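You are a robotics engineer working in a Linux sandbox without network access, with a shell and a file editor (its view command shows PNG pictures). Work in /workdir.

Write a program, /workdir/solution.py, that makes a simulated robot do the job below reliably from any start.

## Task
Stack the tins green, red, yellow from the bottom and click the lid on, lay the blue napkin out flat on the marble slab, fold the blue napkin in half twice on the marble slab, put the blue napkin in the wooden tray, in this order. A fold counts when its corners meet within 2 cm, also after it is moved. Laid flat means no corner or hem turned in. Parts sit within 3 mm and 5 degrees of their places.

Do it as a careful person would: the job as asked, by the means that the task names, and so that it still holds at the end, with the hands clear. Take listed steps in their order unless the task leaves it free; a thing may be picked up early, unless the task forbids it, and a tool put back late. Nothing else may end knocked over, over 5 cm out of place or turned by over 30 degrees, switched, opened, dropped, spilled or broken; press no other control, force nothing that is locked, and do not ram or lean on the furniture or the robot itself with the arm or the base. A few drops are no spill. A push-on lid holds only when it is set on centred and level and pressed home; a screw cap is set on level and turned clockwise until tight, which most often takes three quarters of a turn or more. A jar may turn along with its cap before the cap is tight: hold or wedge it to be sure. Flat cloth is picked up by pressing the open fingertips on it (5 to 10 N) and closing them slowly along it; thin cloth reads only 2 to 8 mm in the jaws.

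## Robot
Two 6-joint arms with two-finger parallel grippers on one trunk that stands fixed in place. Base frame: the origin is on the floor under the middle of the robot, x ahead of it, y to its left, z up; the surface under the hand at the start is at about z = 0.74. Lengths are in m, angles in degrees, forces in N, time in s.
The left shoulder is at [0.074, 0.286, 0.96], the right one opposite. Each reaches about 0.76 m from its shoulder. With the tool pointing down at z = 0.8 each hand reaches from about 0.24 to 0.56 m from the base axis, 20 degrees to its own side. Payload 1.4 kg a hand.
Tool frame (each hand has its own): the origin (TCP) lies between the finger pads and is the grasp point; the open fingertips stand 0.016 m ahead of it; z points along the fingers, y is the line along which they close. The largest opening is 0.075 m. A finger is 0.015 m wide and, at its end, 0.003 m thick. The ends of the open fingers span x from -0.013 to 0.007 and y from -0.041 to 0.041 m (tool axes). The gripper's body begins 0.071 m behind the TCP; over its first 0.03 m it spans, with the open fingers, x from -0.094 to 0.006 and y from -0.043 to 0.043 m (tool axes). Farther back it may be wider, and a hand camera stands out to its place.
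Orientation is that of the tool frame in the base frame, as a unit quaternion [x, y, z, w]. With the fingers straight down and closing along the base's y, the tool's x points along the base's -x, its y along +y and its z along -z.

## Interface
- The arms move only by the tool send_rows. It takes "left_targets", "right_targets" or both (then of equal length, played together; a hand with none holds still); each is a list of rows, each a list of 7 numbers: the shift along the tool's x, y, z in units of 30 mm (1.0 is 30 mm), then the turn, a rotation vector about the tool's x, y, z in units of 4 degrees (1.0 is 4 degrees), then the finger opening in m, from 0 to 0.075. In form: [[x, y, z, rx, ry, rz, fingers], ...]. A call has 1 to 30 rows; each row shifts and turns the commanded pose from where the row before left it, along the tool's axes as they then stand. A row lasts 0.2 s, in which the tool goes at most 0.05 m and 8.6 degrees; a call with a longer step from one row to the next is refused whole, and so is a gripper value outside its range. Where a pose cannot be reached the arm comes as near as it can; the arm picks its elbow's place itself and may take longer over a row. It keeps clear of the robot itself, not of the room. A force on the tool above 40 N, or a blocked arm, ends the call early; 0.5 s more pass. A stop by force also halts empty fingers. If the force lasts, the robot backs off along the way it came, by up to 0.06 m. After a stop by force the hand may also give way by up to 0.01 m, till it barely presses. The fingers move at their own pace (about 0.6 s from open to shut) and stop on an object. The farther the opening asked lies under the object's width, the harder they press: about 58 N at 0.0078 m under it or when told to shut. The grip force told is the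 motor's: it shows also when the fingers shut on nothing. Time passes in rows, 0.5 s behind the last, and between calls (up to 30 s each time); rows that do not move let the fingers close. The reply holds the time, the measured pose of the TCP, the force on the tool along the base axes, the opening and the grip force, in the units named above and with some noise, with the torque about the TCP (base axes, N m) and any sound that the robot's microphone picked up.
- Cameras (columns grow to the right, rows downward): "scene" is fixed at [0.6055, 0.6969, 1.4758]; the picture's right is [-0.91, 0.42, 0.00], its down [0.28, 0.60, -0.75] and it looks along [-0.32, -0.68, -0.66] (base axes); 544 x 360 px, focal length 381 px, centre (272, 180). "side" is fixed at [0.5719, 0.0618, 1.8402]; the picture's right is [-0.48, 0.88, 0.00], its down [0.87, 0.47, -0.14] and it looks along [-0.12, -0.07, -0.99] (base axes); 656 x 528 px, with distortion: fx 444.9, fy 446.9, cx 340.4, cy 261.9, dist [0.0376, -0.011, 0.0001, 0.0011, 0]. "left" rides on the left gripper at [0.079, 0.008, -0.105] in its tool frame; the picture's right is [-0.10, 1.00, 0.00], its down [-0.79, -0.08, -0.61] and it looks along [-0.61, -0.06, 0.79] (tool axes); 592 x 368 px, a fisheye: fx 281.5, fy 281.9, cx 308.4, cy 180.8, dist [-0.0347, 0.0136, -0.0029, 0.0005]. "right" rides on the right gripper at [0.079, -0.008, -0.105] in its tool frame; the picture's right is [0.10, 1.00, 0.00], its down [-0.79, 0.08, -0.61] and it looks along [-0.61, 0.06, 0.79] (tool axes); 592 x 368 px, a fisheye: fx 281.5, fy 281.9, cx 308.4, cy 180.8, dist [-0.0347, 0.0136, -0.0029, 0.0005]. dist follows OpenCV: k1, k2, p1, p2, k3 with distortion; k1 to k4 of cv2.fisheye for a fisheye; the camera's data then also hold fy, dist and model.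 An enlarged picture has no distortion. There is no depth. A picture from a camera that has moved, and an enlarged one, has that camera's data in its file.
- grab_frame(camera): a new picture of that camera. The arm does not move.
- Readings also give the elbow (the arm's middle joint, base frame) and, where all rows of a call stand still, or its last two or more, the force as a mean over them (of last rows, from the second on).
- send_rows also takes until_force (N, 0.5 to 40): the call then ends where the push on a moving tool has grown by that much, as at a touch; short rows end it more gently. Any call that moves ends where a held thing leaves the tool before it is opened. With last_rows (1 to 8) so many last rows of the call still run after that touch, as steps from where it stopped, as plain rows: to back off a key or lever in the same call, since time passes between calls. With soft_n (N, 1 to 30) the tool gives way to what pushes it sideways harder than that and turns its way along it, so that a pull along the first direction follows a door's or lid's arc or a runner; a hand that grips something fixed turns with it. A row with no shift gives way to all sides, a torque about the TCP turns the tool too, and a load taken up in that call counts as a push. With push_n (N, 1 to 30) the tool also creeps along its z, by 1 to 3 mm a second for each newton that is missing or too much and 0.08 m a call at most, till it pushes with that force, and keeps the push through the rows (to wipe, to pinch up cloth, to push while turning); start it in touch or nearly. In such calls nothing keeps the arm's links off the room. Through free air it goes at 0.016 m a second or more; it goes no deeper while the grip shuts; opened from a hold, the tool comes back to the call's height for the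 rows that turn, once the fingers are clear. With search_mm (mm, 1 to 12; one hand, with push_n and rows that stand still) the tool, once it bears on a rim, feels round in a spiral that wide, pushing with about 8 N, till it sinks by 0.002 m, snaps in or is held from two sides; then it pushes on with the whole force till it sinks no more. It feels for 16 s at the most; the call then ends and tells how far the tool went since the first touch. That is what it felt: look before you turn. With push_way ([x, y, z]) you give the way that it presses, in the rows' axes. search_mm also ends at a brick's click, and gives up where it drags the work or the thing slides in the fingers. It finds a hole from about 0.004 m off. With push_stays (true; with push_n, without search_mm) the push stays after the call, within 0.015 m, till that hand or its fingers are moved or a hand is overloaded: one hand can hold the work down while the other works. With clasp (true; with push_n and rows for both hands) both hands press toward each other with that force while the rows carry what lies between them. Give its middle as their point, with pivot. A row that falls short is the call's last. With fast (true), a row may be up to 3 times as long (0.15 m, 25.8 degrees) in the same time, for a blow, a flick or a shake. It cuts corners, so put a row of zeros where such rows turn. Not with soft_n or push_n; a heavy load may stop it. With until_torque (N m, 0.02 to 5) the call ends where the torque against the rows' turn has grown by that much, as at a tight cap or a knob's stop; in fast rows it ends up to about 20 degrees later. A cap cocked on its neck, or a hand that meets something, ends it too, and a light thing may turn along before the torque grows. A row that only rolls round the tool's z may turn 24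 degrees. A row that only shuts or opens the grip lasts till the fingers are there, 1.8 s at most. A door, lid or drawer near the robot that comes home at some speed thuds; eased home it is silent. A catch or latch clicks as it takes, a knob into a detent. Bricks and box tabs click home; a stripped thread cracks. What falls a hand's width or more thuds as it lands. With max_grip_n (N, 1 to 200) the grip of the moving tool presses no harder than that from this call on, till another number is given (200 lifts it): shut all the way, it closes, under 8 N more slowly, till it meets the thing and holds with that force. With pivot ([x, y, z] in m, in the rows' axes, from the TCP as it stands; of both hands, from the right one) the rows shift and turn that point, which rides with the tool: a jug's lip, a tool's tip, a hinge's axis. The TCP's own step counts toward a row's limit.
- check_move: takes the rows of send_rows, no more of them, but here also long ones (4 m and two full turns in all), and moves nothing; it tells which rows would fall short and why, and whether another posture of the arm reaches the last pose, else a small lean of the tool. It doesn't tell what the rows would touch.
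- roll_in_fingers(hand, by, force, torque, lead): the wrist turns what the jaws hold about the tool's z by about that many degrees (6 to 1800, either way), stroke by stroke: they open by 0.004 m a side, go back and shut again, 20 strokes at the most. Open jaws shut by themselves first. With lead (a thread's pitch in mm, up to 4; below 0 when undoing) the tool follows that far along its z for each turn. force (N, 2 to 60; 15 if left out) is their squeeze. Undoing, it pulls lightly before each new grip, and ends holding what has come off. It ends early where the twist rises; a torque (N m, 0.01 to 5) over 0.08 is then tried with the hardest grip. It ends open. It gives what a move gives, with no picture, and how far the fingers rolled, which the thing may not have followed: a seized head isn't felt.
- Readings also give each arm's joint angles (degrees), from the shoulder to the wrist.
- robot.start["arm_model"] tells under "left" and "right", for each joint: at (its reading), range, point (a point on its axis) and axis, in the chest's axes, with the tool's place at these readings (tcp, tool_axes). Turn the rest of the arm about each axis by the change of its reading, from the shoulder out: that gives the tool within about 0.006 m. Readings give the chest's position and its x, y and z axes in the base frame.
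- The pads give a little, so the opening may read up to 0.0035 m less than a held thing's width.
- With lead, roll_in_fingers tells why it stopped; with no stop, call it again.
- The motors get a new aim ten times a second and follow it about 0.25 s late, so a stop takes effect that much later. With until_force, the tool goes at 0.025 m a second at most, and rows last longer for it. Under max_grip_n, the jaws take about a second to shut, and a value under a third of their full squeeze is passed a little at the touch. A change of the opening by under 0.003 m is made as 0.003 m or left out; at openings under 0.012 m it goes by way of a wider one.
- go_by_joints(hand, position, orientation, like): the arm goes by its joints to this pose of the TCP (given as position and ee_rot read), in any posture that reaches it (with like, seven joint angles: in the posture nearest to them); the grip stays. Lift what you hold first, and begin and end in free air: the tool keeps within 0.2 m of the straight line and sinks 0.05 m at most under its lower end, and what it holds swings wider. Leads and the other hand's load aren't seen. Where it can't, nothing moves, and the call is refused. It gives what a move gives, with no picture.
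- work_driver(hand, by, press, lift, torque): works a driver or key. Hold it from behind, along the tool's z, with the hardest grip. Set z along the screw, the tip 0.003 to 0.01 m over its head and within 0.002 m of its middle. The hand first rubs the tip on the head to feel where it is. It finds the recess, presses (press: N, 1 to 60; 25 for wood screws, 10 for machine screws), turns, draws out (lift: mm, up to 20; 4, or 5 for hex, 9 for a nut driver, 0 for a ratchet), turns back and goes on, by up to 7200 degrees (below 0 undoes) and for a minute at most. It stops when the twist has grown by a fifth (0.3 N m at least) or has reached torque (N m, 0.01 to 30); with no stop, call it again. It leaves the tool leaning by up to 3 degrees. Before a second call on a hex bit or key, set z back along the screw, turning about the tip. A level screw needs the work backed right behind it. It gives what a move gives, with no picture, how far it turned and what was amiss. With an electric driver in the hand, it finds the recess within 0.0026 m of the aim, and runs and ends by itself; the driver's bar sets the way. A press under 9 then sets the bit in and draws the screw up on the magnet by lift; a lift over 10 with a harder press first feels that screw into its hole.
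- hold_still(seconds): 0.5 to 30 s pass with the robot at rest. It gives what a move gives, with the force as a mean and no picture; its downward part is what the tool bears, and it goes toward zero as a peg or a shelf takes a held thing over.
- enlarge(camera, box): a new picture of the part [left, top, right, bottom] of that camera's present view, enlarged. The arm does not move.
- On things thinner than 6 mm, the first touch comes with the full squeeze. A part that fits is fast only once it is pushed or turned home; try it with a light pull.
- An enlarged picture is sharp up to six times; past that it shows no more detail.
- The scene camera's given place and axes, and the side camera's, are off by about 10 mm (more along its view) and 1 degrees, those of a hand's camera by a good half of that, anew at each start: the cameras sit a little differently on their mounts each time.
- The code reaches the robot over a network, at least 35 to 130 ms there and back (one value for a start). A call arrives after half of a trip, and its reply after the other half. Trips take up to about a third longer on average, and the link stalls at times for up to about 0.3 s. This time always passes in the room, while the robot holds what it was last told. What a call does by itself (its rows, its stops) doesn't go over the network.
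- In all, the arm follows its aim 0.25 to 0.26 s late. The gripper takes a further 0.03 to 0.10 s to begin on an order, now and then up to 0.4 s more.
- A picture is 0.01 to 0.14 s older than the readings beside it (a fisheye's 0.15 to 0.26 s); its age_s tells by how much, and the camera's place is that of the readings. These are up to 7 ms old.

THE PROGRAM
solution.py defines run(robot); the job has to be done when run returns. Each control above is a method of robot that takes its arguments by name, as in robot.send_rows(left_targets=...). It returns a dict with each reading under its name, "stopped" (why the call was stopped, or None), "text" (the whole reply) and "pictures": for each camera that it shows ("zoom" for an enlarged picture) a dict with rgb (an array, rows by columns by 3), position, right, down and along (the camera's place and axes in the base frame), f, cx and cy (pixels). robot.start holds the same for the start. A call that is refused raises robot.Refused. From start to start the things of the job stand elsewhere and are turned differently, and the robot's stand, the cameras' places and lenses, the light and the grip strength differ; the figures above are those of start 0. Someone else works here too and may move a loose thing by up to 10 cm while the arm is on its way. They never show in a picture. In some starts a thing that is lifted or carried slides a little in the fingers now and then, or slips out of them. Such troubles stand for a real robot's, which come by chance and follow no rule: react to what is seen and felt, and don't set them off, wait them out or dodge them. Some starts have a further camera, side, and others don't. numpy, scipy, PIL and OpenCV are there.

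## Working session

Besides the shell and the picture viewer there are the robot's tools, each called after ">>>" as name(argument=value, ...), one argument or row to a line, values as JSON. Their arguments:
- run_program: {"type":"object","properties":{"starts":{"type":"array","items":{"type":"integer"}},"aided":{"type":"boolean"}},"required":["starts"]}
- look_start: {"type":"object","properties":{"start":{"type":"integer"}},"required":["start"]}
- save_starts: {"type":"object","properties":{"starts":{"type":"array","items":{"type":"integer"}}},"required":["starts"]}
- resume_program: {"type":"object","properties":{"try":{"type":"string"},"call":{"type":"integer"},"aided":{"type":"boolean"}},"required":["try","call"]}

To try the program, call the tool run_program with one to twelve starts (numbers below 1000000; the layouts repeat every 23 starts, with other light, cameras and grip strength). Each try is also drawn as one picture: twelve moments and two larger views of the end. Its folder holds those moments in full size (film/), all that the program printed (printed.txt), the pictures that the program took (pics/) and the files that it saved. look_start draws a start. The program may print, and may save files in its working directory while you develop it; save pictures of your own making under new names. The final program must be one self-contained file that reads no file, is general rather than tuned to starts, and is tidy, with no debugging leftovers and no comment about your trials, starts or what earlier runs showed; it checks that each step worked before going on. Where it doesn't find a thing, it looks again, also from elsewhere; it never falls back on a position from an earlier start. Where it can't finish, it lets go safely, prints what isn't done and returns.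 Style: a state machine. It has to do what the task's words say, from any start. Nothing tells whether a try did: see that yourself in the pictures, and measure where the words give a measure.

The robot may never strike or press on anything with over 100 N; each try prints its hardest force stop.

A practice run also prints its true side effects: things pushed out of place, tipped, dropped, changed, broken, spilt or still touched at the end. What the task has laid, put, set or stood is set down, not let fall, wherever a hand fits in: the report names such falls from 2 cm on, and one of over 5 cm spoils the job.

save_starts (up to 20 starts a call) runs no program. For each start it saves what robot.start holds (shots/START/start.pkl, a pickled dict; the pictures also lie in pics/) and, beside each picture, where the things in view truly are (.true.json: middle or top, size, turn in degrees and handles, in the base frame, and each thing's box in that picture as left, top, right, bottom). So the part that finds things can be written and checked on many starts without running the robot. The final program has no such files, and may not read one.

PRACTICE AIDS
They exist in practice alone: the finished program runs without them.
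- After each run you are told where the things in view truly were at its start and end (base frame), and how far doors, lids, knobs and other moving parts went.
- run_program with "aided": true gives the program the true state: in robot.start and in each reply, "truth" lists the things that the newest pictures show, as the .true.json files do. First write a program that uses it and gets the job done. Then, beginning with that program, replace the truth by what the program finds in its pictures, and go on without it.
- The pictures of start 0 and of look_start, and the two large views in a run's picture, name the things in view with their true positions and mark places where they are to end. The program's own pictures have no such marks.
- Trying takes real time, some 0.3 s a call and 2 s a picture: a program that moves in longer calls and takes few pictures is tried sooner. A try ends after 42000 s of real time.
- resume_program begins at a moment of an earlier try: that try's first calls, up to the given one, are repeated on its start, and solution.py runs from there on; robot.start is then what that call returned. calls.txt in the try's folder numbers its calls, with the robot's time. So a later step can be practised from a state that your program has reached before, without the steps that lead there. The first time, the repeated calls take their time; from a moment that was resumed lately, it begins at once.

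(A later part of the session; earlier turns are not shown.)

```bash
cd /workdir; cat src/b3_napkin.py; cat exp/common.py exp/loop.py exp/k.py
```

```text
# ---------------------------------------------------------------- seeing the napkin and the tray

def looks_like_tray(rgb):
    red, green, blue = np.moveaxis(rgb, -1, 0)
    return (green - blue < 0.49 * (red - blue)) & (red > 1.25 * blue) & (green > 0.42 * red) & (red > 40)


def find_tray(view, around):
    """The tray's place near a point, on that level, and how well a reddish square fits there."""
    plan = Plan(around, 0.3, 0.002)
    rgb = view.sample(plan.points)
    napkin = morph(blueness(rgb) > 0.16, cv2.MORPH_CLOSE, 8)
    votes = np.where(looks_like_tray(rgb) | napkin, 1.0 - 0.3 * napkin, -1.0 * (looks_like_wood(rgb) | looks_like_marble(rgb)))
    return best_square(plan, votes * view.shows(plan.points), TRAY_SIDE)


def blueness(rgb):
    return np.log((rgb[..., 2] + 12) / (rgb[..., 0] + 12))


def tints(views, points, unseen=0.0):
    """The blueness at points, each from the first view that shows it."""
    found = np.select([view.shows(points) for view in views], [blueness(view.sample(points)) for view in views], unseen)
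    return np.clip(found, -0.18, 0.3).astype(np.float32)


def nearest_stripe(views, point, across):
    """The shift from a point to the middle of the nearest of the stripes that lie side by side along a direction."""
    steps, between_colours = np.arange(-62, 63) / 2000, 0.09
    strip = point + steps[:, None, None] * across + np.linspace(-0.012, 0.012, 25)[:, None] * np.cross(UP, across)
    paleness = between_colours - tints(views, strip, between_colours).mean(1)
    shifts = steps[np.abs(steps) <= CHECK_PITCH / 2]
    stripes = np.maximum(STRIPE_WIDTH - np.abs(wrap(steps - shifts[:, None], CHECK_PITCH)), 0)
    return shifts[np.argmax(stripes @ (paleness * np.hanning(len(steps))))] * across


def morph(mask, operation, radius):
    kernel = cv2.getStructuringElement(cv2.MORPH_ELLIPSE, (2 * radius + 1, 2 * radius + 1))
    return cv2.morphologyEx(mask.astype(np.uint8), operation, kernel) > 0


def weave_of(blue, mask):
    """The local direction of the check, as complex numbers with four times its bearing."""
    down, across = np.gradient(cv2.GaussianBlur(blue.astype(np.float32), (0, 0), 2))
    weights = np.hypot(down, across) * morph(mask, cv2.MORPH_ERODE, 4)
    angles = 4 * np.arctan2(down, across)
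    real, imaginary, total = (cv2.GaussianBlur(weights * part, (0, 0), 14) for part in (np.cos(angles), np.sin(angles), 1))
    return (real + 1j * imaginary) / (total + 1e-4)


def fit_line(points, start, end, doubt=0.02):
    """Shifts the ends of a stretch sideways, by about doubt at most, onto the line that most of the points follow."""
    along = unit(level(end - start))
    across = np.cross(UP, along)
    shares = (points - start) @ along / norm(level(end - start))
    shifts = consensus(np.c_[1 - shares, shares], (points - start) @ across, np.ones(len(points)), np.full(2, doubt), 0.003)
    return np.array([start, end]) + shifts[:, None] * across


def legs_of(corners):
    """For each corner of a four-sided figure, the directions of its sides: lengthwise, then across."""
    return unit(corners[[[1, 3], [0, 2], [3, 1], [2, 0]]] - corners[:, None])


class Cloth:
    """The napkin's silhouette on a plan with millimetre cells, pieced together from views."""

    def __init__(self, plan, views):
        self.plan, self.views = plan, views
        shown, blue, stripes = np.zeros((3, *plan.points.shape[:2]), bool)
        for view in views:
            rgb, fresh = view.sample(plan.points), view.shows(plan.points) & ~shown
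            tint = cv2.GaussianBlur(blueness(rgb), (0, 0), 1)
            blue |= morph(fresh & (tint > 0.16) & (rgb[..., 2] > rgb[..., 0] + 14), cv2.MORPH_OPEN, 1)
            stripes |= fresh & (tint > -0.115) & (rgb[..., 0] < view.glare)
            shown |= fresh
        stripes = morph(stripes & morph(blue, cv2.MORPH_DILATE, 9), cv2.MORPH_OPEN, 2)
        labels, _ = ndimage.label(ndimage.binary_fill_holes(morph(blue | stripes, cv2.MORPH_CLOSE, 9)))
        self.mask = mask = (labels > 0) & (labels == np.bincount(labels.ravel(), blue.ravel()).argmax())
        self.share = mask.sum() * (plan.cell / NAPKIN_SIDE) ** 2
        if self.share < 0.03:
            raise Setback("the napkin is not in sight")
        self.centre = plan.points[mask].mean(0)
        self.hidden = plan.points[morph(mask, cv2.MORPH_DILATE, 12) & ~shown][::40]
        columns, rows = cv2.findContours(mask.astype(np.uint8), cv2.RETR_EXTERNAL, cv2.CHAIN_APPROX_NONE)[0][0][::3, 0].T
        weave = weave_of(blue, mask)
        self.evenness = abs(weave[mask].mean())
        border, weave = plan.points[rows, columns], weave[rows, columns]
        inward = unit(np.cross(np.roll(border, -6, 0) - np.roll(border, 6, 0), UP))
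        behind, ahead = (unit(level(np.roll(border, steps, 0) - border)) for steps in (12, -12))
        hemness, *leg_fits = (np.real(weave * np.exp(-4j * bearing(way))) for way in (inward, behind, ahead))
        cornerness = np.maximum(np.min(leg_fits, axis=0), 0) * np.cross(behind, ahead)[:, 2]
        in_view = morph(shown, cv2.MORPH_ERODE, 6)[rows, columns]
        if in_view.sum() < 20:
            raise Setback("the napkin's edge is not in sight")
        self.outline, self.inward, self.hemness, self.cornerness = (part[in_view] for part in (border, inward, hemness, cornerness))

    def near_hem(self):
        """The right and left end of the longest straight hem that faces the robot."""
        facing = (self.inward[:, 0] > 0.6) & (self.hemness > 0.2)
        if facing.sum() >= 20:
            points = self.outline[facing]
            start, end = fit_line(points, *(np.median(points, 0) + [[0, -0.15, 0], [0, 0.15, 0]]), 0.08)
            along = unit(end - start)
            places, offsets = np.array([along, np.cross(along, UP)]) @ (self.outline - start).T
            hem = places[facing & (np.abs(offsets) < 0.012) & (np.abs(self.inward @ along) < 0.4)]
            if len(hem) >= 20:
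                places = places[(np.abs(offsets) < 0.015) & (places > hem.min() - 0.025) & (places < hem.max() + 0.025)]
                return start + np.array([[places.min()], [places.max()]]) * along
        return np.array([self.centre, self.centre])

    def box(self):
        """The corners of the smallest rectangle round the outline: near right, far right, far left, near left."""
        box = self.plan.place(cv2.boxPoints(cv2.minAreaRect(self.plan.cells(self.outline).astype(np.float32))))
        return at_height(box[np.argsort(bearing(box - box.mean(0)))], self.centre[2])

    def corners(self):
        """The corners of the best four-sided figure, in the same order."""
        lines = []
        for start, end in zip(self.box, np.roll(self.box, -1, 0)):
            inward = np.cross(UP, unit(end - start))
            points = self.outline[(self.inward @ inward > 0.8) & ((self.outline - start) @ inward < 0.05)]
            lines.append(np.cross(*at_height(fit_line(points, start, end), 1.0)))
        crossings = np.cross(np.roll(lines, 1, 0), lines)
        crossings = at_height(crossings / crossings[:, 2:], self.centre[2])
        return np.array([self.sharpen(*corner) for corner in zip(crossings, legs_of(crossings))])

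    def sharpen(self, corner, legs):
        """Moves a corner to where the stretches of the outline next to it would meet."""
        for _ in range(2):
            places = ((self.outline - corner) @ np.linalg.pinv(legs)).T
            beside = (np.abs(places) < 0.015) & (np.abs(places[::-1] - 0.025) < 0.011)
            corner = corner + (np.array([np.median(np.r_[off[near], 0]) for off, near in zip(places, beside)]) + 0.0007) @ legs
        return corner

    def tip(self, index):
        """The point of the outline that sticks out most at a corner."""
        return self.outline[np.argmin(self.outline @ legs_of(self.corners)[index].sum(0))]

    def hem_tint(self, inward):
        return np.median(tints(self.views, self.outline[self.inward @ inward > 0.9] + STRIPE_WIDTH / 2 * inward))

    def gaps(self, points):
        """How far points lie from the outline."""
        return cdist(points[:, :2], self.outline[:, :2]).min(1)

    def has_sharp_corners(self):
        """Whether no tip is turned in; the one where the pale hems cross looks like marble, and so may seem blunt."""
        palest = np.argmin([sum(map(self.hem_tint, legs)) for legs in legs_of(self.corners)])
        return np.delete(self.gaps(self.corners), palest).max() < 0.0058


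class Swatch:
    """The look of the napkin at one of its corners, by which that corner is found again."""

    def __init__(self, views, corner, legs):
        self.tints = self.sample(views, corner, legs, 0, 48)

    @staticmethod
    def sample(views, corner, legs, first, last):
        """The tints on a millimetre grid along a corner's legs."""
        points = corner + np.dstack(np.meshgrid(*[np.arange(first, last) / 1000] * 2)) @ legs
        return cv2.GaussianBlur(tints(views, points), (0, 0), 1.5)

    def find(self, views, guess, legs):
        """The corner's place, from 10 mm outside of a guess to 20 mm inside, and how well it fits."""
        _, fit, _, cell = cv2.minMaxLoc(cv2.matchTemplate(self.sample(views, guess, legs, -10, 68), self.tints, cv2.TM_CCOEFF_NORMED))
        return guess + (np.array(cell) - 10) / 1000 @ legs, fit
mm=lambda x:(np.clip(x,-9.999,9.999)*1e3).round().astype(int).tolist()
def runno(): return int(os.getcwd().split('/runs/')[1][:3])
def truec(rig):
    sl=rig.slab; return sl.centre+(np.array(tru('blue napkin')['own_corners'])-SPY.truth['marble slab']['top'])@yawed(sl.yaw).T
def spread4(tag=''):
    if 'blue napkin' not in SPY.truth: return
    c=np.array(tru('blue napkin')['own_corners']); d=cdist(c,c)[np.triu_indices(4,1)]; log('SPREAD',tag,mm(d[d<0.15]),mm(c-[0,0,0.75]),'top',mm(tru('blue napkin')['top_z']-0.75))
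MOMENTS={}
def moment(run,ck,call=None):
    for l in open(f'/workdir/runs/{run}/calls.txt'):
        if l.split()[0]==str(call or ck): MOMENTS[float(l.split()[1])]=(run,ck,call or ck)
def moment2(run,ck,run2,call):
    for l in open(f'/workdir/runs/{run2}/calls.txt'):
        if l.split()[0]==str(call): MOMENTS[float(l.split()[1])]=(run,ck,call)
def auto(f):
    global run
    def run(robot):
        k=min(MOMENTS,key=lambda k:abs(k-robot.start['time'])); job=quick(robot,*MOMENTS[k]); log('FROM',MOMENTS[k]); job.__dict__.setdefault('leeway',1.0)
        try: f(job,job.rig,job.napkin)
        except Exception: log(traceback.format_exc())
        log('END')
STOP=(); ONCE=True; MAXV=3
def main(job):
    while job.state!='done' and job.visits[job.state]<MAXV and job.state not in STOP:
        s=job.state; job.visits[s]+=1; job.step()
        if s in('fold_once','fold_twice','line_up','put_away'):
            fixed('scene',job.napkin.cloth.centre,0.14 if s=='fold_once' else 0.1,s); spread4(s)
            if ONCE and (s=='put_away' and job.state!='find_napkin' or not job.folds and job.state!='find_napkin'): break
def onward(job,rig,n): job.state='find_napkin'; main(job)
def relc(rig,tag,ref=2):
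    c=truec(rig); d=cdist(c,c).max(); log('REL',tag,mm(c-at_height(c[ref],rig.slab.centre[2])),'max3',mm(d),'max2',mm(cdist(c[:,:2],c[:,:2]).max()),'ref',mm(c[ref,:2]),'top',mm(tru('blue napkin')['top_z']-0.75))
_rel=ClothHands.release
def _rel2(h,arms): arms=list(arms); log('  release at',[round(a.opening*1e3,1) for a in arms]); _rel(h,arms)
ClothHands.release=_rel2
def rec(tag,rig,**k):
    if 'blue napkin' in SPY.truth: pickle.dump(dict(tag=tag,n=SPY.n,true=truec(rig),top=tru('blue napkin')['top_z'],tips={a.name:a.pose for a in rig.arms},jaws={a.name:a.opening for a in rig.arms},**k),open('rec.pkl','ab'))
def _around(name):
    f=getattr(Napkin,name)
    def g(n):
        rec('before '+name,n.rig,est=n.cloth.corners); r=f(n); rec('after '+name,n.rig,est=n.cloth.corners,box=n.cloth.box,r=r); log('  RESULT',name,r and np.round(r*1e3)); return r
    setattr(Napkin,name,g)
for _n in('fold_once','fold_twice','line_up','put_away'): _around(_n)
_wrap(Napkin,'worst_flaw',lambda n,r:log('  flaw',mm(r[0]-n.cloth.centre)[:2],r[1].round(1)[:2],mm(r[2])))
JAM=0.0075; PP=dict(slant=0.85,a=0.021,b=0.021,d=0.03,bite=0.0115,x=0.46,z=0.01,w=0.028)
_wrap(Rig,'set_jaws',lambda rig,r,o:max(o.values())==0 and JOB[0].napkin.hands.holders and log('  shut',[round(a.opening*1e3,1) for a in o]))
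_wrap(ClothHands,'pinch',lambda h,*a:rec('pinched',h.rig)); _wrap(ClothHands,'gather',lambda h,*a:rec('pinched',h.rig))
_wrap(Swatch,'find',lambda s,r,views,guess,legs,*a:rec('find',JOB[0].rig,guess=guess,legs=legs,tints=s.tints,found=r,est=JOB[0].napkin.cloth.corners))
_ns=nearest_stripe
def nearest_stripe(views,point,across):
    r=_ns(views,point,across); log('  stripe','left' if point[1]>JOB[0].napkin.cloth.centre[1] else 'right',round(r@across*1e3,1)); return r
def stat(n,tag):
    if 'blue napkin' not in SPY.truth: return
    rig=n.rig; c=truec(rig); c=c[cdist(n.cloth.corners,c).argmin(1)]; e=n.cloth.corners; LASTN['order']=cdist(e,truec(rig)).argmin(1)
    log('NOTE',tag,'sides',mm(norm(level(np.roll(c,-1,0)-c))),mm(norm(np.roll(e,-1,0)-e)),'diag',mm(norm(level(c[2:]-c[:2]))),mm(norm(e[2:]-e[:2])),'z',mm(c[:,2]-rig.slab.centre[2]),'top',mm(tru('blue napkin')['top_z']-0.75),'open',tru('blue napkin')['lies_open'],'share',round(n.cloth.share,3),'at',mm(e.mean(0)-rig.slab.centre)[:2],round(np.degrees(n.skew_to(rig.slab))))
_f1=Napkin.fold_once
def _fold1(n):
    stat(n,'flat'); r=_f1(n)
    if 'blue napkin' in SPY.truth: c=truec(n.rig)[LASTN['order']]; e=n.cloth.corners; log('NOTE result left',mm(c[2]-c[3]),'right',mm(c[1]-c[0]),'top',mm(tru('blue napkin')['top_z']-0.75),'est',mm(r),'sides',mm(norm(np.roll(e,-1,0)-e)))
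    return r
Napkin.fold_once=_fold1
_wrap(Napkin,'smooth',lambda n,r:stat(n,'smoothed'))
_wrap(Napkin,'take_middle_line',lambda n,r,*_:[close_up(n.rig,a,0.05) for a in n.rig.arms])
def _sc(h,r,arm,corner,*a):
    if 'blue napkin' in SPY.truth: log('NOTE in hand',mm(h.rig.slab.beyond(corner)),mm(sorted(apply(inverse(arm.pose),truec(h.rig)),key=norm)[:2]),arm.opening,mm(arm.tip-corner))
    close_up(h.rig,arm)
_wrap(ClothHands,'scoop',_sc)
def _lo(n,r,goal):
    if 'blue napkin' in SPY.truth: log('NOTE lower',mm(r[0]-goal),mm(sorted(truec(n.rig)-r[0],key=norm)[:2]),np.degrees(bearing(r[1])).round())
    if 'blue napkin' in SPY.truth: LASTN['o4']=np.argsort(truec(n.rig)[:,2])
_wrap(Napkin,'see_lower_corner',_lo)
def _so(n,r):
    if 'blue napkin' in SPY.truth: slab=n.rig.slab; near,far=n.folded[:2]; c=np.array(sorted(truec(n.rig),key=lambda p:norm(p-near))[:2]); log('NOTE overhang est',mm(slab.beyond(near)),round(bearing(far-near),2),'true',mm(slab.beyond(c)),'z',mm(c[:,2]-slab.centre[2]))
_wrap(Napkin,'slide_out',_so)
_wrap(Napkin,'see_lower_corner',lambda n,r,g:LASTN.update(low=r[0]))
def _state(rig,tag):
    r=LASTN['low']
    if 'blue napkin' in SPY.truth:
        c=truec(rig); o=LASTN['o4']; log('NOTE',tag,'tip',mm(rig.right.tip-r),'low',mm(c[o[:2]]-r),'top',mm(c[o[2:]]-r),'z',rig.right.pose[:3,2].round(1))
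def _to(h,r,origins,slants,onward,pace,stations):
    rig=h.rig
    if stations[-1][1]<0.02: [close_up(rig,a,0.12) for a in rig.arms]; _state(rig,'laid')
_wrap(ClothHands,'turn_over',_to)
_tp=ClothHands.tip_over
def _tp2(h,arm,onward):
    fixed('scene',LASTN['low']+[-0.06,0.06,0],0.1,'laid'); _state(h.rig,'left off'); v=VARIANT(h.rig); log('NOTE variant',v)
    _tp(h,arm,onward) if v else h.release([arm])
VARIANT=lambda rig:1
ClothHands.tip_over=_tp2
_wrap(Napkin,'fold_twice',lambda n,r:(_state(n.rig,'final'),log('NOTE packet',mm(n.folded-LASTN['low']))))
FOLD_TOLERANCE=0.02; LIMIT=1e9; SOFT,HARD=2800,4300; VARIANT=lambda rig:SPY.n%2
def main(job):
    el=lambda:time.time()-SPY.t0; errors=0
    while job.state!='done' and el()<HARD+500*(job.folds>0) and errors<5 and job.visits['find_parts']<10:
        s=job.state; job.visits[s]+=1
        try:
            job.step()
            if s in('fold_once','slide_out','fold_twice','line_up','put_away') and job.state!='find_napkin':
                fixed('scene',job.napkin.cloth.centre,0.14 if s in('fold_once','slide_out') else 0.1,s); spread4(s)
            if job.state=='finish' and el()<SOFT:
                log('AGAIN'); job.folds=0; job.state=job.next_for_napkin()
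        except Exception: log(traceback.format_exc()); errors+=1; job.state='find_napkin'
moment('222_start53',642)
def f(job,rig,n):
    job.step(); spread4('f2'); fixed('scene',n.cloth.centre,0.1,'f2')
    c=n.folded[0]; inward=unit(legs_of(n.folded)[0].sum(0)); arm=rig.right
    n.hands.touch({arm:Bite.astride(c+0.025*inward,inward,0.012,0.3)},10); rig.wait(1.5); n.hands.withdraw([arm]); fixed('scene',c,0.05,'pat'); spread4('pat')
auto(f)
```

```bash
cd /workdir; cat src/b1_view.py; cat dev/hooks.py dev/jobhooks.py dev/clothhooks.py; cat dev/t_sw.py
```

```text
# ---------------------------------------------------------------- pictures

class View:
    """A picture with its lens and the pose from which it was taken."""

    def __init__(self, picture, balance=(1, 1, 1)):
        self.rgb = np.asarray(picture["rgb"] * np.asarray(balance), np.float32)
        self.glare = 240 * balance[0]
        self.size = np.array(self.rgb.shape[1::-1])
        self.focal = np.array([picture["f"], picture.get("fy", picture["f"])])
        self.centre = np.array([picture["cx"], picture["cy"]]) - 0.5
        self.fisheye = [*picture["dist"][::-1], 1] if picture.get("model") == "fisheye" else None
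        axes = np.c_[picture["right"], picture["down"], picture["along"]]
        self.frame = pose(turn(rotvec_of(axes)), picture["position"])
        self.free = np.ones(self.rgb.shape[:2], np.uint8)

    @property
    def eye(self):
        return self.frame[:3, 3]

    def pixels(self, local):
        if self.fisheye is None:
            return local[..., :2] / np.maximum(local[..., 2:], 1e-3) * self.focal + self.centre
        angle = np.arctan2(norm(local[..., :2]), local[..., 2])
        bent = angle * np.polyval(self.fisheye, angle ** 2)
        return unit(local[..., :2]) * bent[..., None] * self.focal + self.centre

    def project(self, points):
        return self.pixels(apply(inverse(self.frame), points))

    def rays(self, pixels):
        """Directions in the camera's axes."""
        plane = (np.asarray(pixels, float) - self.centre) / self.focal
        if self.fisheye is None:
            return unit(at_height(plane, 1.0))
        angles = np.linspace(0, 1.5, 400)
        angle = np.interp(norm(plane), angles * np.polyval(self.fisheye, angles ** 2), angles)
        return at_height(unit(plane) * np.sin(angle)[..., None], np.cos(angle))

    def read(self, pixels, image=None):
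        image = self.rgb if image is None else image
        places = np.clip(pixels, -9, 3e4).astype(np.float32).reshape(-1, pixels.shape[-2], 2)
        return cv2.remap(image, places, None, cv2.INTER_LINEAR).reshape(pixels.shape[:-1] + image.shape[2:])

    def sample(self, points, image=None):
        return self.read(self.project(points), image)

    def shows(self, points):
        return self.sample(points, self.free) > 0

    def cover(self, points):
        """Marks what lies behind the convex body with these corners as hidden."""
        local = apply(inverse(self.frame), points)
        local = local[local[:, 2] > 0.01]
        if len(local) > 2:
            cv2.fillConvexPoly(self.free, cv2.convexHull(self.pixels(local).round().astype(np.int32)), 0)


class Plan:
    """A square grid on a level plane, for looking at pictures from above."""

    def __init__(self, centre, reach, cell):
        self.cell = cell
        self.origin = np.asarray(centre) - [reach, reach, 0]
        count = int(round(2 * reach / cell)) + 1
        self.points = self.place(np.dstack(np.meshgrid(np.arange(count), np.arange(count))))

    def place(self, cells):
        return self.origin + level(np.asarray(cells) * self.cell)

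    def cells(self, points):
        return (points - self.origin)[..., :2] / self.cell

    def best(self, score):
        return self.points[np.unravel_index(np.argmax(score), score.shape)]


def peak_offset(before, peak, after):
    """Where the parabola through three samples has its top, from the middle one."""
    return 0.5 * (before - after) / np.minimum(before - 2 * peak + after, -1e-9)


# ---------------------------------------------------------------- the slab and the fingertips

def looks_like_marble(rgb):
    red, green, blue = np.moveaxis(rgb, -1, 0)
    return (blue > 0.64 * red) & (blue < 1.1 * red) & (green > 105) & (green > 0.8 * red)


def looks_like_wood(rgb):
    red, green, blue = np.moveaxis(rgb, -1, 0)
    return (blue < 0.62 * red) & (red > 70) & (green > 0.58 * red) & (green < 0.95 * red)


def best_square(plan, votes, side):
    """The square with most votes inside and fewest around it, after its score (1 at best)."""
    best = (-np.inf, None)
    for yaw in np.radians(np.arange(-45, 45, 3)):
        patch = Plan(np.zeros(3), round(0.9 * side / plan.cell) * plan.cell, plan.cell)
        beyond = Square(np.zeros(3), yaw, side).beyond(patch.points)
        inside, around = beyond < 0, (beyond >= 0) & (beyond < 0.08 * side)
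        score = cv2.filter2D(votes, -1, (inside / inside.sum() - around / around.sum()) / 2)
        if score.max() > best[0]:
            best = (score.max(), Square(plan.best(score), yaw, side))
    return best


def find_slab(view):
    """The slab's rough place in a view, and how well a marble square on wood fits there."""
    plan = Plan([0.45, 0.0, TABLE_HEIGHT + SLAB_THICKNESS], 0.8, 0.008)
    rgb = view.sample(plan.points)
    return best_square(plan, (looks_like_marble(rgb) * 1.0 - looks_like_wood(rgb)) * view.shows(plan.points), SLAB_SIDE)


def slab_edges(view, slab, doubt):
    """Rays to the slab's top edges, sought within doubt (radians): rows of side number and direction."""
    found = [np.zeros((0, 4))]
    steps = np.arange(-2 * int(doubt * view.focal[0]) - 36, 2 * int(doubt * view.focal[0]) + 37) / 2
    for side in range(4):
        out, along = slab.outward([side, side + 1])
        edge = slab.centre + slab.side * (out / 2 + np.linspace(-0.475, 0.475, 50)[:, None] * along)
        start = view.project(edge)
        across = unit(view.project(edge + 0.002 * along) - start)[:, ::-1] * [1, -1]
        across *= np.sign(np.sum(across * (view.project(edge + 0.002 * out) - start), 1))[:, None]
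        scan = start[:, None] + across[:, None] * steps[:, None]
        rgb = view.read(scan)
        smooth = ndimage.uniform_filter1d(rgb, 8, axis=1)
        fall = -ndimage.gaussian_filter1d(rgb[..., 2], 1.6, axis=1, order=1)
        likely = ((fall > 4) & (fall > np.roll(fall, 1, 1)) & (fall >= np.roll(fall, -1, 1))
                  & np.roll(looks_like_marble(smooth), 8, 1) & np.roll(looks_like_wood(smooth), -26, 1)
                  & (ndimage.minimum_filter1d(view.read(scan, view.free), 25, axis=1) > 0))
        likely[:, :30] = likely[:, -30:] = False
        rows = np.flatnonzero(likely.any(1))
        if len(rows) < 8:
            continue
        at = np.argmax(fall * likely, 1)[rows]
        offset = steps[at] + peak_offset(fall[rows, at - 1], fall[rows, at], fall[rows, at + 1]) / 2
        rays = view.rays(start[rows] + across[rows] * offset[:, None])
        first, second = np.triu_indices(len(rays), 4)
        in_line = np.abs(unit(np.cross(rays[first], rays[second])) @ rays.T) < 0.0015
        rays = rays[in_line[in_line.sum(1).argmax()]]
        if len(rays) >= 8:
            found.append(np.c_[np.full(len(rays), side), rays])
    return np.concatenate(found)


def edge_misfit(frame, edges, slab):
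    """The angles by which edge rays from a camera pose miss the slab's edges, in units of their noise."""
    out, along = slab.outward(edges[:, 0]), slab.outward(edges[:, 0] + 1)
    normals = unit(np.cross(slab.centre + slab.side / 2 * out - frame[:3, 3], along))
    return np.sum(normals * (edges[:, 1:] @ frame[:3, :3].T), 1) / 0.002


def white_balance(views, slab):
    """Gains for the colour channels that give the marble its usual tint."""
    rgb = np.array([view.sample(Plan(slab.centre, 0.12, 0.01).points) for view in views])
    rgb = rgb[looks_like_marble(rgb) & (rgb.max(-1) < 245)]
    return MARBLE_TINT / np.median(rgb / rgb[:, 1:2], axis=0)


def find_fingertips(view, expected):
    """Rays to the two dark fingertips seen against the slab near the expected pixels, or None."""
    grey = cv2.GaussianBlur(view.rgb.mean(2), (0, 0), 1.0)
    reach = int(0.16 * view.focal[0])
    tips = []
    for column, row in expected.round().astype(int):
        left, top = max(column - reach, 0), max(row - reach, 0)
        patch = grey[top:row + reach, left:column + reach]
        bright, dark = np.percentile(patch, [70, 1])
        if dark > 0.6 * bright:
            return None
        labels, _ = ndimage.label(patch < (bright + dark) / 2)
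        rows, columns = np.nonzero(labels == np.bincount(labels[-1], labels[-1] > 0).argmax())
        if rows.min() < 3:
            return None
        end = rows <= rows.min() + 0.008 * view.focal[0]
        tips.append([left + columns[end].mean(), top + rows.min() - 0.5])
    return view.rays(tips)


# ================================================================ DEV HOOKS
import pickle, time, os, traceback, copy
np.set_printoptions(precision=4, suppress=True, linewidth=180)
_lf = open('log.txt', 'a') if '/runs/' in os.getcwd() else None
class Spy:
    def __init__(s, robot, n=0):
        s._r=robot; s.n=n; s.start=robot.start; s.Refused=robot.Refused; s.truth={}; s.t=robot.start.get('time',0); s.see(robot.start); s.t0=time.time(); print(time.strftime('%H:%M:%S'),file=_lf)
    def see(s,r):
        for t in r.get('truth') or []: s.truth[t['name']]=t
        s.t=r.get('time',s.t); s.last=r
    def __getattr__(s, name):
        f=getattr(s._r,name)
        def call(**k):
            s.n+=1
            try: r=f(**k)
            except s.Refused as e: log('  REFUSED',name,e); raise
            s.see(r)
            extra=[l for l in r['text'].splitlines() if not l.startswith(('time','left_','right_','chest','taken','stops so far')) and 'f, cx' not in l and 'joints allow' not in l]
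            if extra or r['stopped']: log('  REPLY',name,r['stopped'],extra,r.get('left_joint angles'),r.get('right_joint angles'))
            return r
        return call
SPY=None; SHOTS=[]
def log(*a): print(f'[{SPY.n} {SPY.t:.0f}s {time.time()-SPY.t0:.0f}r]' if SPY else '',*a,file=_lf,flush=True)
def keep(view,tag='',**k):
    v=copy.copy(view); v.rgb=view.rgb.clip(0,255).astype(np.uint8)
    os.makedirs('v',exist_ok=True); pickle.dump(dict(view=v.__dict__,tag=tag,n=SPY.n,truth=copy.deepcopy(SPY.truth),**k),open(f'v/{SPY.n:04d}.pkl','wb'))
def _wrap(cls,name,after):
    f=getattr(cls,name)
    def g(self,*a,**k):
        r=f(self,*a,**k); after(self,r,*a,**k); return r
    setattr(cls,name,g)
_keep=lambda rig,v,arm,*a,**k: keep(v,arm.name,hand=arm.pose,opening=arm.opening,slab=rig.slab.__dict__)
_wrap(Rig,'snapshot',_keep); _wrap(Rig,'look',_keep)
_FIX={}
def fixed(cam,c,r,tag=''):
    if cam not in _FIX: _FIX[cam]=View(SPY.grab_frame(camera=cam)['pictures'][cam])
    v=_FIX[cam]; px=v.project(np.array(c)+r*np.r_[np.eye(3),-np.eye(3)])
    box=np.clip(np.r_[px.min(0),px.max(0)],0,np.r_[v.size,v.size]).round().astype(int).tolist()
    try: keep(View(SPY.enlarge(camera=cam,box=box)['pictures']['zoom']),cam+' '+str(tag))
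    except SPY.Refused as e: log('refused',e)
def tru(n): return [t for k,t in SPY.truth.items() if n in k][0]
def rel(a,b):
    try: return ((np.array(tru(a)['centre'])-tru(b)['centre'])*1e3).round(1),tru(a)['tilt']
    except Exception: return ''
def _cg(t,v): h=t.held; log('  grip',t.load,(t.grip[:3,3]*1e3).round(1),'tilt',np.degrees(h[:2,2]).round(1),'open',t.carrier.opening)
_wrap(Tiffin,'check_grip',_cg)
_wrap(Tiffin,'plan',lambda t,r,n:log('PLAN',n,r[0].name,r[2]))
_wrap(Tiffin,'aim_at_stack',lambda t,r:log('  aimed',rel(t.load,t.stack[-1]),((t.held[:3,3]-t.places[t.stack[-1]])*1e3).round(1)))
_wrap(Tiffin,'refind',lambda t,r,a,n:log('  refind',n,r[:3,3],np.degrees(r[:2,2]).round(1)))
Job.report=lambda j,e:log('SETBACK',j.state,repr(e),[f.name for f in traceback.extract_tb(e.__traceback__) if f.name!='g'][1:])
def checkpoint(job):
    r=job.rig.robot; job.rig.robot=None; os.makedirs('ck',exist_ok=True)
    class P(pickle.Pickler):
        def persistent_id(s,o): return o.__name__ if isinstance(o,type) and globals().get(o.__name__) is o and o.__module__==Job.__module__ else None
    with open(f'ck/{SPY.n:04d}.pkl','wb') as f: P(f).dump((job,SPY.truth))
    job.rig.robot=r
def restore(robot,run,n):
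    global SPY
    class U(pickle.Unpickler):
        def persistent_load(s,name): return globals()[name]
    job,truth=U(open(f'/workdir/runs/{run}/ck/{n:04d}.pkl','rb')).load()
    SPY=job.rig.robot=Spy(robot,n); SPY.truth={**truth,**SPY.truth}
    return job
_wrap(Job,'step',lambda j,r:(log('STATE ->',j.state),checkpoint(j)))
RESUME=None
def main(job): job.run()
def run(robot):
    global SPY
    if RESUME: job=restore(robot,*RESUME)
    else: SPY=Spy(robot); job=Job(SPY)
    try: main(job)
    except Exception: log(traceback.format_exc())
    log('END')
def quick(robot,run,n,base=0):
    job=restore(robot,run,n); SPY.n=base
    job.__dict__.setdefault('layings',1); job.__dict__.setdefault('draws',0); job.__dict__.setdefault('pulls',0); job.__dict__.setdefault('remedies',0); job.napkin.__dict__.pop('lane',None); job.rig.__dict__.setdefault('tray',getattr(job.napkin,'tray',None)); job.folds=job.folds or 0; job.napkin.__dict__.setdefault('spine',heading(2.6)); job.napkin.hands.misses=0; JOB[0]=job
    for a in job.rig.arms: a.read(robot.start); a.aim=a.angles; a.jaw=a.opening if a.opening>0.008 else 0.0; job.rig.relax(a)
    return job
def nap(tag=''):
    t=tru('blue napkin'); c=np.array(t['own_corners']); log('NAP',tag,(c*1e3).round().astype(int).tolist(),'open',t['lies_open'],'top',t['top_z'],'jaws',[round(SPY.last[h+'_opening']*1e3,1) for h in HANDS if h+'_opening' in SPY.last]); return c
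def desc(p): return f"yaw {np.degrees(bearing(-(turn_onto(p[:3, 2], -UP) @ p[:3, 0]))):.0f} z {p[:3,2].round(2)}"
def close_up(rig,arm,r=0.06): rig.snapshot(arm,ring(arm.tip,r))
def script(f,*ck):
    global run
    def run(robot):
        job=quick(robot,*ck)
        try: f(job,job.rig,ClothHands(job.rig))
        except Exception: log(traceback.format_exc())
        log('END')
LASTN={}
def _ci(c,r,plan,views): LASTN['views']=list(views)
_wrap(Cloth,'__init__',_ci)
def _dump():
    os.makedirs('n',exist_ok=True); pickle.dump(LASTN['d'],open(f"n/{LASTN['d']['n']:04d}.pkl",'wb'))
def _obs(n,r,centre,*a):
    c=n.cloth; im=np.zeros(c.plan.points.shape,np.uint8)
    for v in LASTN['views'][::-1]:
        s=v.shows(c.plan.points); im[s]=v.sample(c.plan.points).clip(0,255)[s]
    t=SPY.truth.get('blue napkin'); sl=n.rig.slab; tc=None
    if t: tc=sl.centre+(np.array(t['own_corners'])-SPY.truth['marble slab']['top'])@yawed(sl.yaw).T
    who=[f.name for f in traceback.extract_stack() if f.name not in('g','_obs')][-1]
    LASTN['d']=dict(n=SPY.n,who=who,im=cv2.imencode('.png',im)[1],centre=c.plan.points.mean((0,1)),c=c.centre,outline=c.outline,hem=c.near_hem(),true=tc,open=t and t['lies_open'],bites=[],slab=sl.__dict__); _dump()
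    log('  seen',who,len(LASTN['views']),'share',round(c.share,2),'hem',norm(np.diff(c.near_hem(),axis=0)).round(3),'open',t and t['lies_open'])
_wrap(Napkin,'observe',_obs)
_pinch=ClothHands.pinch
def _pn(h,bites,*a):
    if 'd' in LASTN: LASTN['d']['bites']+=[(b.edge,b.inward) for b in bites.values()]; _dump()
    try: _pinch(h,bites,*a)
    finally: log('  drawn',[(a.name,round(a.opening*1e3,1),mm(a.tip-b.middle),desc(a.pose)) for a,b in bites.items()])
ClothHands.pinch=_pn
_gather=ClothHands.gather
def _gn(h,bites,*a):
    try: return _gather(h,bites,*a)
    finally: log('  drawn',[(a.name,round(a.opening*1e3,1),mm(a.tip-b.middle),desc(a.pose)) for a,b in bites.items()])
ClothHands.gather=_gn
FILM=False
_follow=Rig.follow
def _fo(rig,routes,pace=0.03):
    r=np.array(list(routes.values())[0])
    if FILM and traceback.extract_stack()[-2].name=='carry' and r[:,2,3].max()>1.0:
        j=r[:,2,3].argmax()+1; _follow(rig,{a:q[:j] for a,q in routes.items()},pace)
        fixed('scene',np.mean([a.tip for a in routes],0)-0.16*UP,0.21,'hang'); routes={a:q[j:] for a,q in routes.items()}
    _follow(rig,routes,pace)
Rig.follow=_fo
Cloth.__getstate__=lambda c:{**c.__dict__,'views':[]}
Plan.__getstate__=lambda p:{**p.__dict__,'points':p.points.astype(np.float32)}
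def _shape(j,r,*a):
    c=j.napkin.cloth
    try:
        co=c.corners; sides=np.roll(co,-1,0)-co; m=lambda x:(np.array(x)*1e3).round().astype(int).tolist()
        s=['sides',m(norm(sides)),'cg',m(c.gaps(co)),'eg',m(c.gaps((co+np.linspace(0.1,.9,12)[:,None,None]*sides).reshape(-1,3)).max())]
        if 'blue napkin' in SPY.truth: tc=np.array(tru('blue napkin')['own_corners']); s+=['true',m(norm(np.roll(tc,-1,0)-tc)),m(norm(tc[:2]-tc[2:])),tru('blue napkin')['lies_open']]
        log('  SHAPE',j.state,'->',r,*s)
        if j.folds and 'blue napkin' in SPY.truth: nap()
    except Exception as e: log('  SHAPE',e)
_wrap(Job,'next_for_napkin',_shape)
def _sw(s,r,views,guess,legs):
    e=''
    if 'blue napkin' in SPY.truth: c=truec(JOB[0].rig); d=c-r[0]; e=mm(d[norm(d)<0.06])
    log('  swatch','shift',mm(r[0]-guess)[:2],'fit',round(r[1],2),'true-found',e)
_wrap(Swatch,'find',_sw)
JOB=[None]
_step=Job.step
def _st(j): JOB[0]=j; _step(j)
Job.step=_st
LIMIT=2400
def _lim(j,r):
    if time.time()-SPY.t0>LIMIT and not j.folds: raise TimeoutError('dev limit')
_wrap(Job,'step',_lim)
from recs import *
# swatch finds: plan picture round the corner, with guess (cyan), found (red), true (green), and the swatch
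ims=[]; kind=sys.argv[2]
for d in dirs([sys.argv[1]]):
    R=recs(d)
    for i,r in enumerate(R):
        if r['tag']!='find': continue
        nxt=next(q['tag'] for q in R[i:] if q['tag']!='find')
        if not re.search(kind,nxt): continue
        x=lv(f"{d}/v/{r['n']:04d}.pkl"); g=np.arange(-25,75,0.5)/1000; L=r['legs']; P=r['guess']+np.dstack(np.meshgrid(g,g))@L
        im=u8(x['v'].sample(P)); inv=np.linalg.pinv(L); X=lambda q:tuple(np.clip((level(q-r['guess'])@inv*1e3+25)*2,-999,999).astype(int).tolist())
        cv2.drawMarker(im,X(r['guess']),(0,255,255),0,10,1); cv2.circle(im,X(r['found'][0]),5,(255,0,0),1)
        T=np.array(sorted(r['true'],key=lambda p:norm(p-r['guess']))[:2 if 'once' in nxt else 4])
        for p in T: cv2.circle(im,X(p),2,(0,255,0),-1)
        im[-48:,-48:]=u8((r['tints']+0.18)*500)[...,None]
        cv2.putText(im,f"{d.split('start')[1]}@{r['n']} f{r['found'][1]:.2f} t{mm(cdist(T,T).max())}",(1,11),0,0.45,(120,0,0),1); ims.append(im)
print(len(ims)); save('v',montage(ims[:54],9))
```

```bash
cd /workdir/dev; cat t_pair.py recs.py; python t_pair.py 224 2>&1 | cut -c1-190 | head -70; grep -n "^[A-Z_, ]* = " ../src/a_geometry.py
```

```text
from recs import *
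# history of the two corner pairs (top minus lower; outward from the crease, along the strip) through the folding steps
for d in dirs(sys.argv[1:]):
    R=recs(d); ns=[pickle.load(open(f,'rb')) for f in sorted(glob.glob(d+'/n/*.pkl'))]
    E=sorted([(r['n'],r['tag'],r['true'],r) for r in R if r['tag'] in('before fold_once','after fold_once','after fold_twice','after line_up','after put_away')]+[(n['n'],n['who'],n['true'],n) for n in ns if n['who'] in('slide_to','draw_out')],key=lambda e:e[0]); o=None
    for n,tag,c,r in E:
        if tag=='before fold_once': o=cdist(r['est'],c).argmin(1); on=False; continue
        if tag=='draw_out': on=False
        if tag=='after fold_once': print('\n'+d.split('start')[1],n,end=' '); on=True; two=False
        if o is None or not on: continue
        c=c[o]
        if tag=='after fold_twice': two=True
        if two and tag=='slide_to': continue
        if two:
            e=r['est']; dg=unit(level(c.mean(0)-e.mean(0))); al=yawed(np.pi/4)@dg; out=yawed(-np.pi/4)@dg; B=np.array([out,al,UP])
            print('|',tag[6:],*[str(mm(B@v)).replace(' ','') for v in(c[2]-c[3],c[1]-c[0],(c[0]+c[1]-c[2]-c[3])/2)],end=' ')
        else:
            al=unit(level(c[2]+c[3]-c[0]-c[1])); B=np.array([np.cross(al,UP),al,UP]); print('|',*[str(mm(B@v)[:2]).replace(' ','') for v in(c[2]-c[3],c[1]-c[0])],end=' ')
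from lib import *
import re
mm=lambda x:(np.clip(np.array(x),-9.999,9.999)*1e3).round().astype(int).tolist()
def recs(d):
    R=[]
    if os.path.exists(d+'/rec.pkl'):
        f=open(d+'/rec.pkl','rb')
        try:
            while 1: R.append(pickle.load(f))
        except EOFError: pass
    return R
def dirs(a): return sum([sorted(glob.glob(f'/workdir/runs/{x}*')) for x in a],[])
def tcs(x): sl=x['slab']; T=x['truth']; return sl.centre+(np.array(T['blue napkin']['own_corners'])-T['marble slab']['top'])@yawed(sl.yaw).T

101 759 | [-3,5] [2,1] | [-3,4] [2,2] | [-3,4] [6,-2] | fold_twice [-4,3,1] [-8,8,-11] [-3,13,5] | line_up [-5,4,1] [-7,8,-11] [-3,14,5] | put_away [-5,3,2] [-6,11,-10] [-8,7,5] 
101 1334 | [2,1] [-1,2] | [2,1] [-3,2] | [2,1] [-3,2] | [2,1] [-2,4] | fold_twice [1,-1,1] [-3,1,-2] [-7,9,4] | line_up [1,-1,0] [-3,1,-2] [-6,10,2] | put_away [0,1,1] [-4,2,0] [-4,3,1] 
102 439 | [5,-5] [-2,5] | [5,-4] [-1,6] | [4,-5] [-1,4] | fold_twice [4,-4,0] [-6,8,-2] [9,-6,1] | line_up [4,-5,0] [-6,7,-3] [8,-7,1] | put_away [4,-6,0] [-9,14,-1] [9,-11,2] 
102 882 | [-31,8] [2,7] 
102 1261 | [0,-8] [-7,-10] | [2,-6] [-6,-10] | [2,-7] [-8,-9] | fold_twice [5,-8,-1] [-8,14,3] [-8,8,7] | line_up [6,-8,-1] [-7,13,3] [-8,8,7] | put_away [5,-6,0] [-5,13,4] [-11,9,7] 
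103 562 | [4,1] [-4,13] | [4,2] [-4,12] | [5,2] [-5,13] | fold_twice [3,-2,0] [-15,-7,-12] [3,-4,7] 
103 847 | [-20,7] [4,-3] | [-19,6] [4,-3] | [-20,6] [5,-2] | fold_twice [-20,9,-2] [14,8,-1] [-3,-6,0] | line_up [-19,9,-2] [14,8,-1] [-3,-7,0] | put_away [-17,7,-5] [17,12,1] [-9,-6,-3] 
105 520 | [2,7] [1,-1] | [3,6] [2,0] | [3,5] [2,-1] | fold_twice [1,0,1] [-1,4,-3] [4,1,4] | line_up [1,1,1] [-3,5,-4] [4,1,5] | line_up [1,0,1] [-4,15,-2] [5,-6,5] | put_away [1,2,1] [-19,2
105 986 | [0,-3] [3,-2] 
105 1244 | [1,0] [7,1] 
105 1477 | [-28,-3] [1,6] 
108 811 | [4,-1] [-2,-2] | [5,-1] [-2,-2] | [5,-2] [-3,-1] | fold_twice [4,-1,0] [-5,7,-5] [-7,20,9] | line_up [4,-2,0] [-5,8,-5] [-7,20,9] | put_away [4,-1,0] [-6,11,-7] [-11,14,8] 
108 1424 | [4,-4] [1,3] | [4,-4] [1,4] | [4,-5] [4,1] | fold_twice [3,-4,0] [11,5,-9] [-15,14,5] | line_up [3,-4,0] [11,6,-9] [-15,14,5] | put_away [1,-4,0] [6,11,-5] [-12,11,4] 
109 587 | [-5,-4] [-16,-3] 
109 891 | [2,-6] [-23,-6] 
109 1127 | [10,9] [19,1] | [11,9] [19,2] | [11,10] [18,2] 
109 1500 | [20,11] [-29,-1] | [21,12] [-29,0] | [20,10] [-28,-1] | [20,9] [-28,1] | fold_twice [18,7,12] [-159,-34,-17] [-71,-22,9] 
110 572 | [-11,5] [1,7] | [-11,5] [0,6] | [-11,6] [0,6] | [-11,5] [1,7] | fold_twice [0,5,0] [-1,2,0] [1,15,0] | line_up [1,5,0] [-2,2,0] [1,14,0] | put_away [-1,5,2] [-10,16,5] [3,6,3] 
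110 1284 | [-7,1] [2,5] | [-8,1] [2,4] | [-7,1] [2,5] | [-8,1] [2,5] | fold_twice [-13,3,1] [-1,1,-2] [9,0,2] | line_up [-12,3,0] [-1,2,-2] [8,-1,2] | put_away [-12,1,0] [0,2,-1] [8,-3,1] 
92 1299 | [-10,-18] [9,-1] | [-9,-18] [3,1] | [-9,-18] [2,1] | fold_twice [-13,-14,1] [6,1,1] [18,0,7] | line_up [-13,-14,1] [6,2,1] [18,1,7] | put_away [-13,-15,0] [2,2,0] [19,1,4] 
93 921 | [-2,-8] [8,-5] | [0,-8] [6,-4] | [-1,-8] [5,-5] | [-2,-7] [5,-5] | fold_twice [3,-6,3] [-1,14,-1] [-2,1,3] 
96 705 | [53,-11] [-4,-5] | [51,-11] [-4,-6] | [51,-11] [-4,-4] | fold_twice [58,-9,1] [-5,18,-12] [10,-1,18] 
96 1051 | [1,-2] [5,4] 
97 530 | [2,4] [-5,6] | [3,4] [-5,7] | [2,4] [-5,6] | [3,3] [-5,7] | [1,3] [-6,7] | [2,3] [-6,7] | [2,4] [-6,8] | [2,3] [-6,6] | [2,3] [-5,7] | [2,2] [-8,6] | [2,3] [-7,5] | [2,3] [-8,6] 
97 1390 | [3,-3] [-2,6] | [5,-2] [-1,6] | [5,-2] [-1,6] | [5,-2] [-4,10] | [4,-3] [-4,10] | [4,-3] [-6,10] | [5,-3] [-5,10] | fold_twice [5,-3,2] [0,-1,-4] [13,7,5] | line_up [5,-3,2] [0,0,-
99 637 | [2,0] [7,3] | [1,0] [6,3] | [1,-1] [5,3] | [1,0] [6,3] | fold_twice [1,1,0] [7,1,-2] [10,1,1] 
99 913 | [-24,5] [-2,19] 
19:HANDS = ("left", "right")
20:AHEAD, LEFT, UP = np.eye(3)
21:FINGERS_DOWN = np.diag([-1.0, 1.0, -1.0])
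23:TABLE_HEIGHT = 0.74
24:SLAB_SIDE, SLAB_THICKNESS = 0.37, 0.01
25:MARBLE_TINT = np.array([1.06, 1.0, 0.87])
28:RIM_RADIUS, RIM_HEIGHT, BEAD_RADIUS = 0.0428, 0.0445, 0.00175
29:LID_RADIUS, LID_HEIGHT, KNOB_HEIGHT = 0.045, 0.0065, 0.0215
30:TIN_PITCH, LID_PITCH = 0.04, 0.002
31:SCAN_STEP = 0.00025
33:NAPKIN_SIDE, FOLD_TOLERANCE = 0.31, 0.013
34:CHECK_PITCH, STRIPE_WIDTH = NAPKIN_SIDE / 10, 0.008
35:TRAY_SIDE, TRAY_WALL, TRAY_FLOOR, TRAY_HEIGHT = 0.215, 0.005, 0.005, 0.022
37:JAW_OPEN = 0.075
38:TIP_AHEAD = 0.016
39:JOINT_STIFFNESS = np.array([75.0, 75.0, 75.0, 10.0, 10.0, 10.0])
```

```bash
cd /workdir/dev; cat seq.py | head -20; python seq.py 224 2>&1 | cut -c1-900
```

```text
import sys,glob,re,os
AB=dict(find_parts='P',move_part='',find_napkin='n',draw_out='D',stretch='',lay_flat='L',scrape='sc',sweep='sw',centre='c',fold_once='F1',fold_twice='F2',line_up='li',put_away='PA',tuck_in='tu',finish='FIN',done='DONE',fetch='fe',calibrate='cal')
for d in sorted(glob.glob(f'/workdir/runs/{sys.argv[1]}*')):
    o=[]; last=''
    for l in open(d+'/log.txt'):
        m=re.match(r'\[(\d+) (\d+)s (\d+)r\] (.*)',l)
        if not m: continue
        n,s,r,t=m.groups(); last=f'{s}s {r}r'
        if t.startswith('STATE'):
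            a=AB.get(t.split()[-1],t.split()[-1])
            if a: o.append(a+(n if len(sys.argv)>2 else ''))
        elif t.startswith('SETBACK'): o.append('!'+re.sub(r"['\"]\) \[.*",'',t)[-22:]+'!')
        elif 'Traceback' in t: o.append('CRASH')
    print(os.path.basename(d),last,' '.join(o))
224_start101 2198s 4146r P n D !up between the fingers! n D D D L sc sw sc smooth smooth smooth smooth slide_to_mat F1 slide_out slide_out F2 ! not catch both layers! n F2 li PA FIN !annot be reached there! n D L sc sw sc smooth sw sc smooth smooth F1 !me up in a clean ridge! n sw slide_to_mat F1 slide_out slide_out slide_out F2 li PA FIN DONE
224_start102 2172s 4205r P n D L sc F1 slide_out slide_out F2 li PA FIN n D D L sc smooth F1 D L sc sw sc smooth smooth smooth smooth sw sc F1 slide_out slide_out F2 li PA FIN DONE
224_start103 2175s 4303r P n D D D D L sc F1 slide_out slide_out F2 D L smooth smooth F1 slide_out slide_out F2 li PA fe n D !s now the measured one! n D L sc sw sc smooth sw sc sw L !annot be reached there! n sc sw sc smooth !annot be reached there! n sw sc sw D
224_start105 2217s 4314r P n D L sc F1 !me up in a clean ridge! n F1 !me up in a clean ridge! n F1 slide_out slide_out F2 li PA !up between the fingers! n li PA fe n D L smooth smooth smooth slide_to_mat F1 D L sc sw sc smooth F1 !me up in a clean ridge! n F1 D D L sc smooth F1 D
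224_start108 2429s 4502r P !es not sit in the hand! P !rt is not where it was! P !rt is not where it was! P !rt is not where it was! P n D L L D L !ipped from the fingers! n D L sc smooth F1 slide_out slide_out F2 li PA FIN n D L sc sw sc smooth sw sc sw L sc sw smooth smooth F1 slide_out slide_out F2 li PA FIN DONE
224_start109 2437s 4486r P n D D D L smooth F1 D L sc sw sc smooth sw sc sw smooth smooth F1 D L sc sw sc smooth sw sc F1 slide_out slide_out F2 ! not catch both layers! n F2 ! not catch both layers! n D L sc sw sc smooth smooth smooth F1 !me up in a clean ridge! n F1 slide_out slide_out slide_out F2 ! not catch both layers! n F2 D
224_start110 2249s 4201r P n D D sc sw sc smooth smooth sw sc F1 slide_out slide_out slide_out F2 li PA FIN n D D L sc smooth smooth slide_to_mat F1 !me up in a clean ridge! n sw F1 !me up in a clean ridge! n sc smooth F1 !me up in a clean ridge! n sw sc F1 slide_out slide_out slide_out F2 li PA FIN DONE
224_start92 2143s 3961r P n D D L sc sw sc smooth sw sc sw L sc sw sc smooth sw sc sw D L smooth sc sw sc smooth sw sc sw L slide_to_mat sc F1 !me up in a clean ridge! n sw sc F1 slide_out slide_out F2 li PA FIN DONE
224_start93 2025s 4361r P n D L L D D L sc sw sc smooth smooth smooth smooth smooth slide_to_mat sw F1 slide_out slide_out slide_out F2 D !s now the measured one! n D D D D D D
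224_start96 1996s 4314r P n D D D D L sc smooth smooth slide_to_mat F1 !me up in a clean ridge! n sw sc F1 slide_out slide_out F2 D L sc sw sc smooth smooth sw slide_to_mat F1 D D !up between the fingers! n D D D
224_start97 2574s 4656r P n D !up between the fingers! n D !up between the fingers! n D !s now the measured one! n D L sc smooth slide_to_mat F1 slide_out slide_out slide_out slide_out slide_out slide_out slide_out F2 !s now the measured one! n slide_out F2 !s now the measured one! n F2 ! not catch both layers! n slide_out F2 ! not catch both layers! n slide_out slide_out F2 !napkin is not in sight! n L D D L L sc sw sc smooth sw sc smooth smooth F1 slide_out slide_out F2 ! not catch both layers! n slide_out slide_out slide_out slide_out F2 li PA FIN DONE
224_start99 1902s 4321r P n D L !up between the fingers! n L !up between the fingers! n fe n D D L sc smooth F1 slide_out slide_out slide_out F2 D L sc F1 D fe n D D !napkin is not in sight! n D
```

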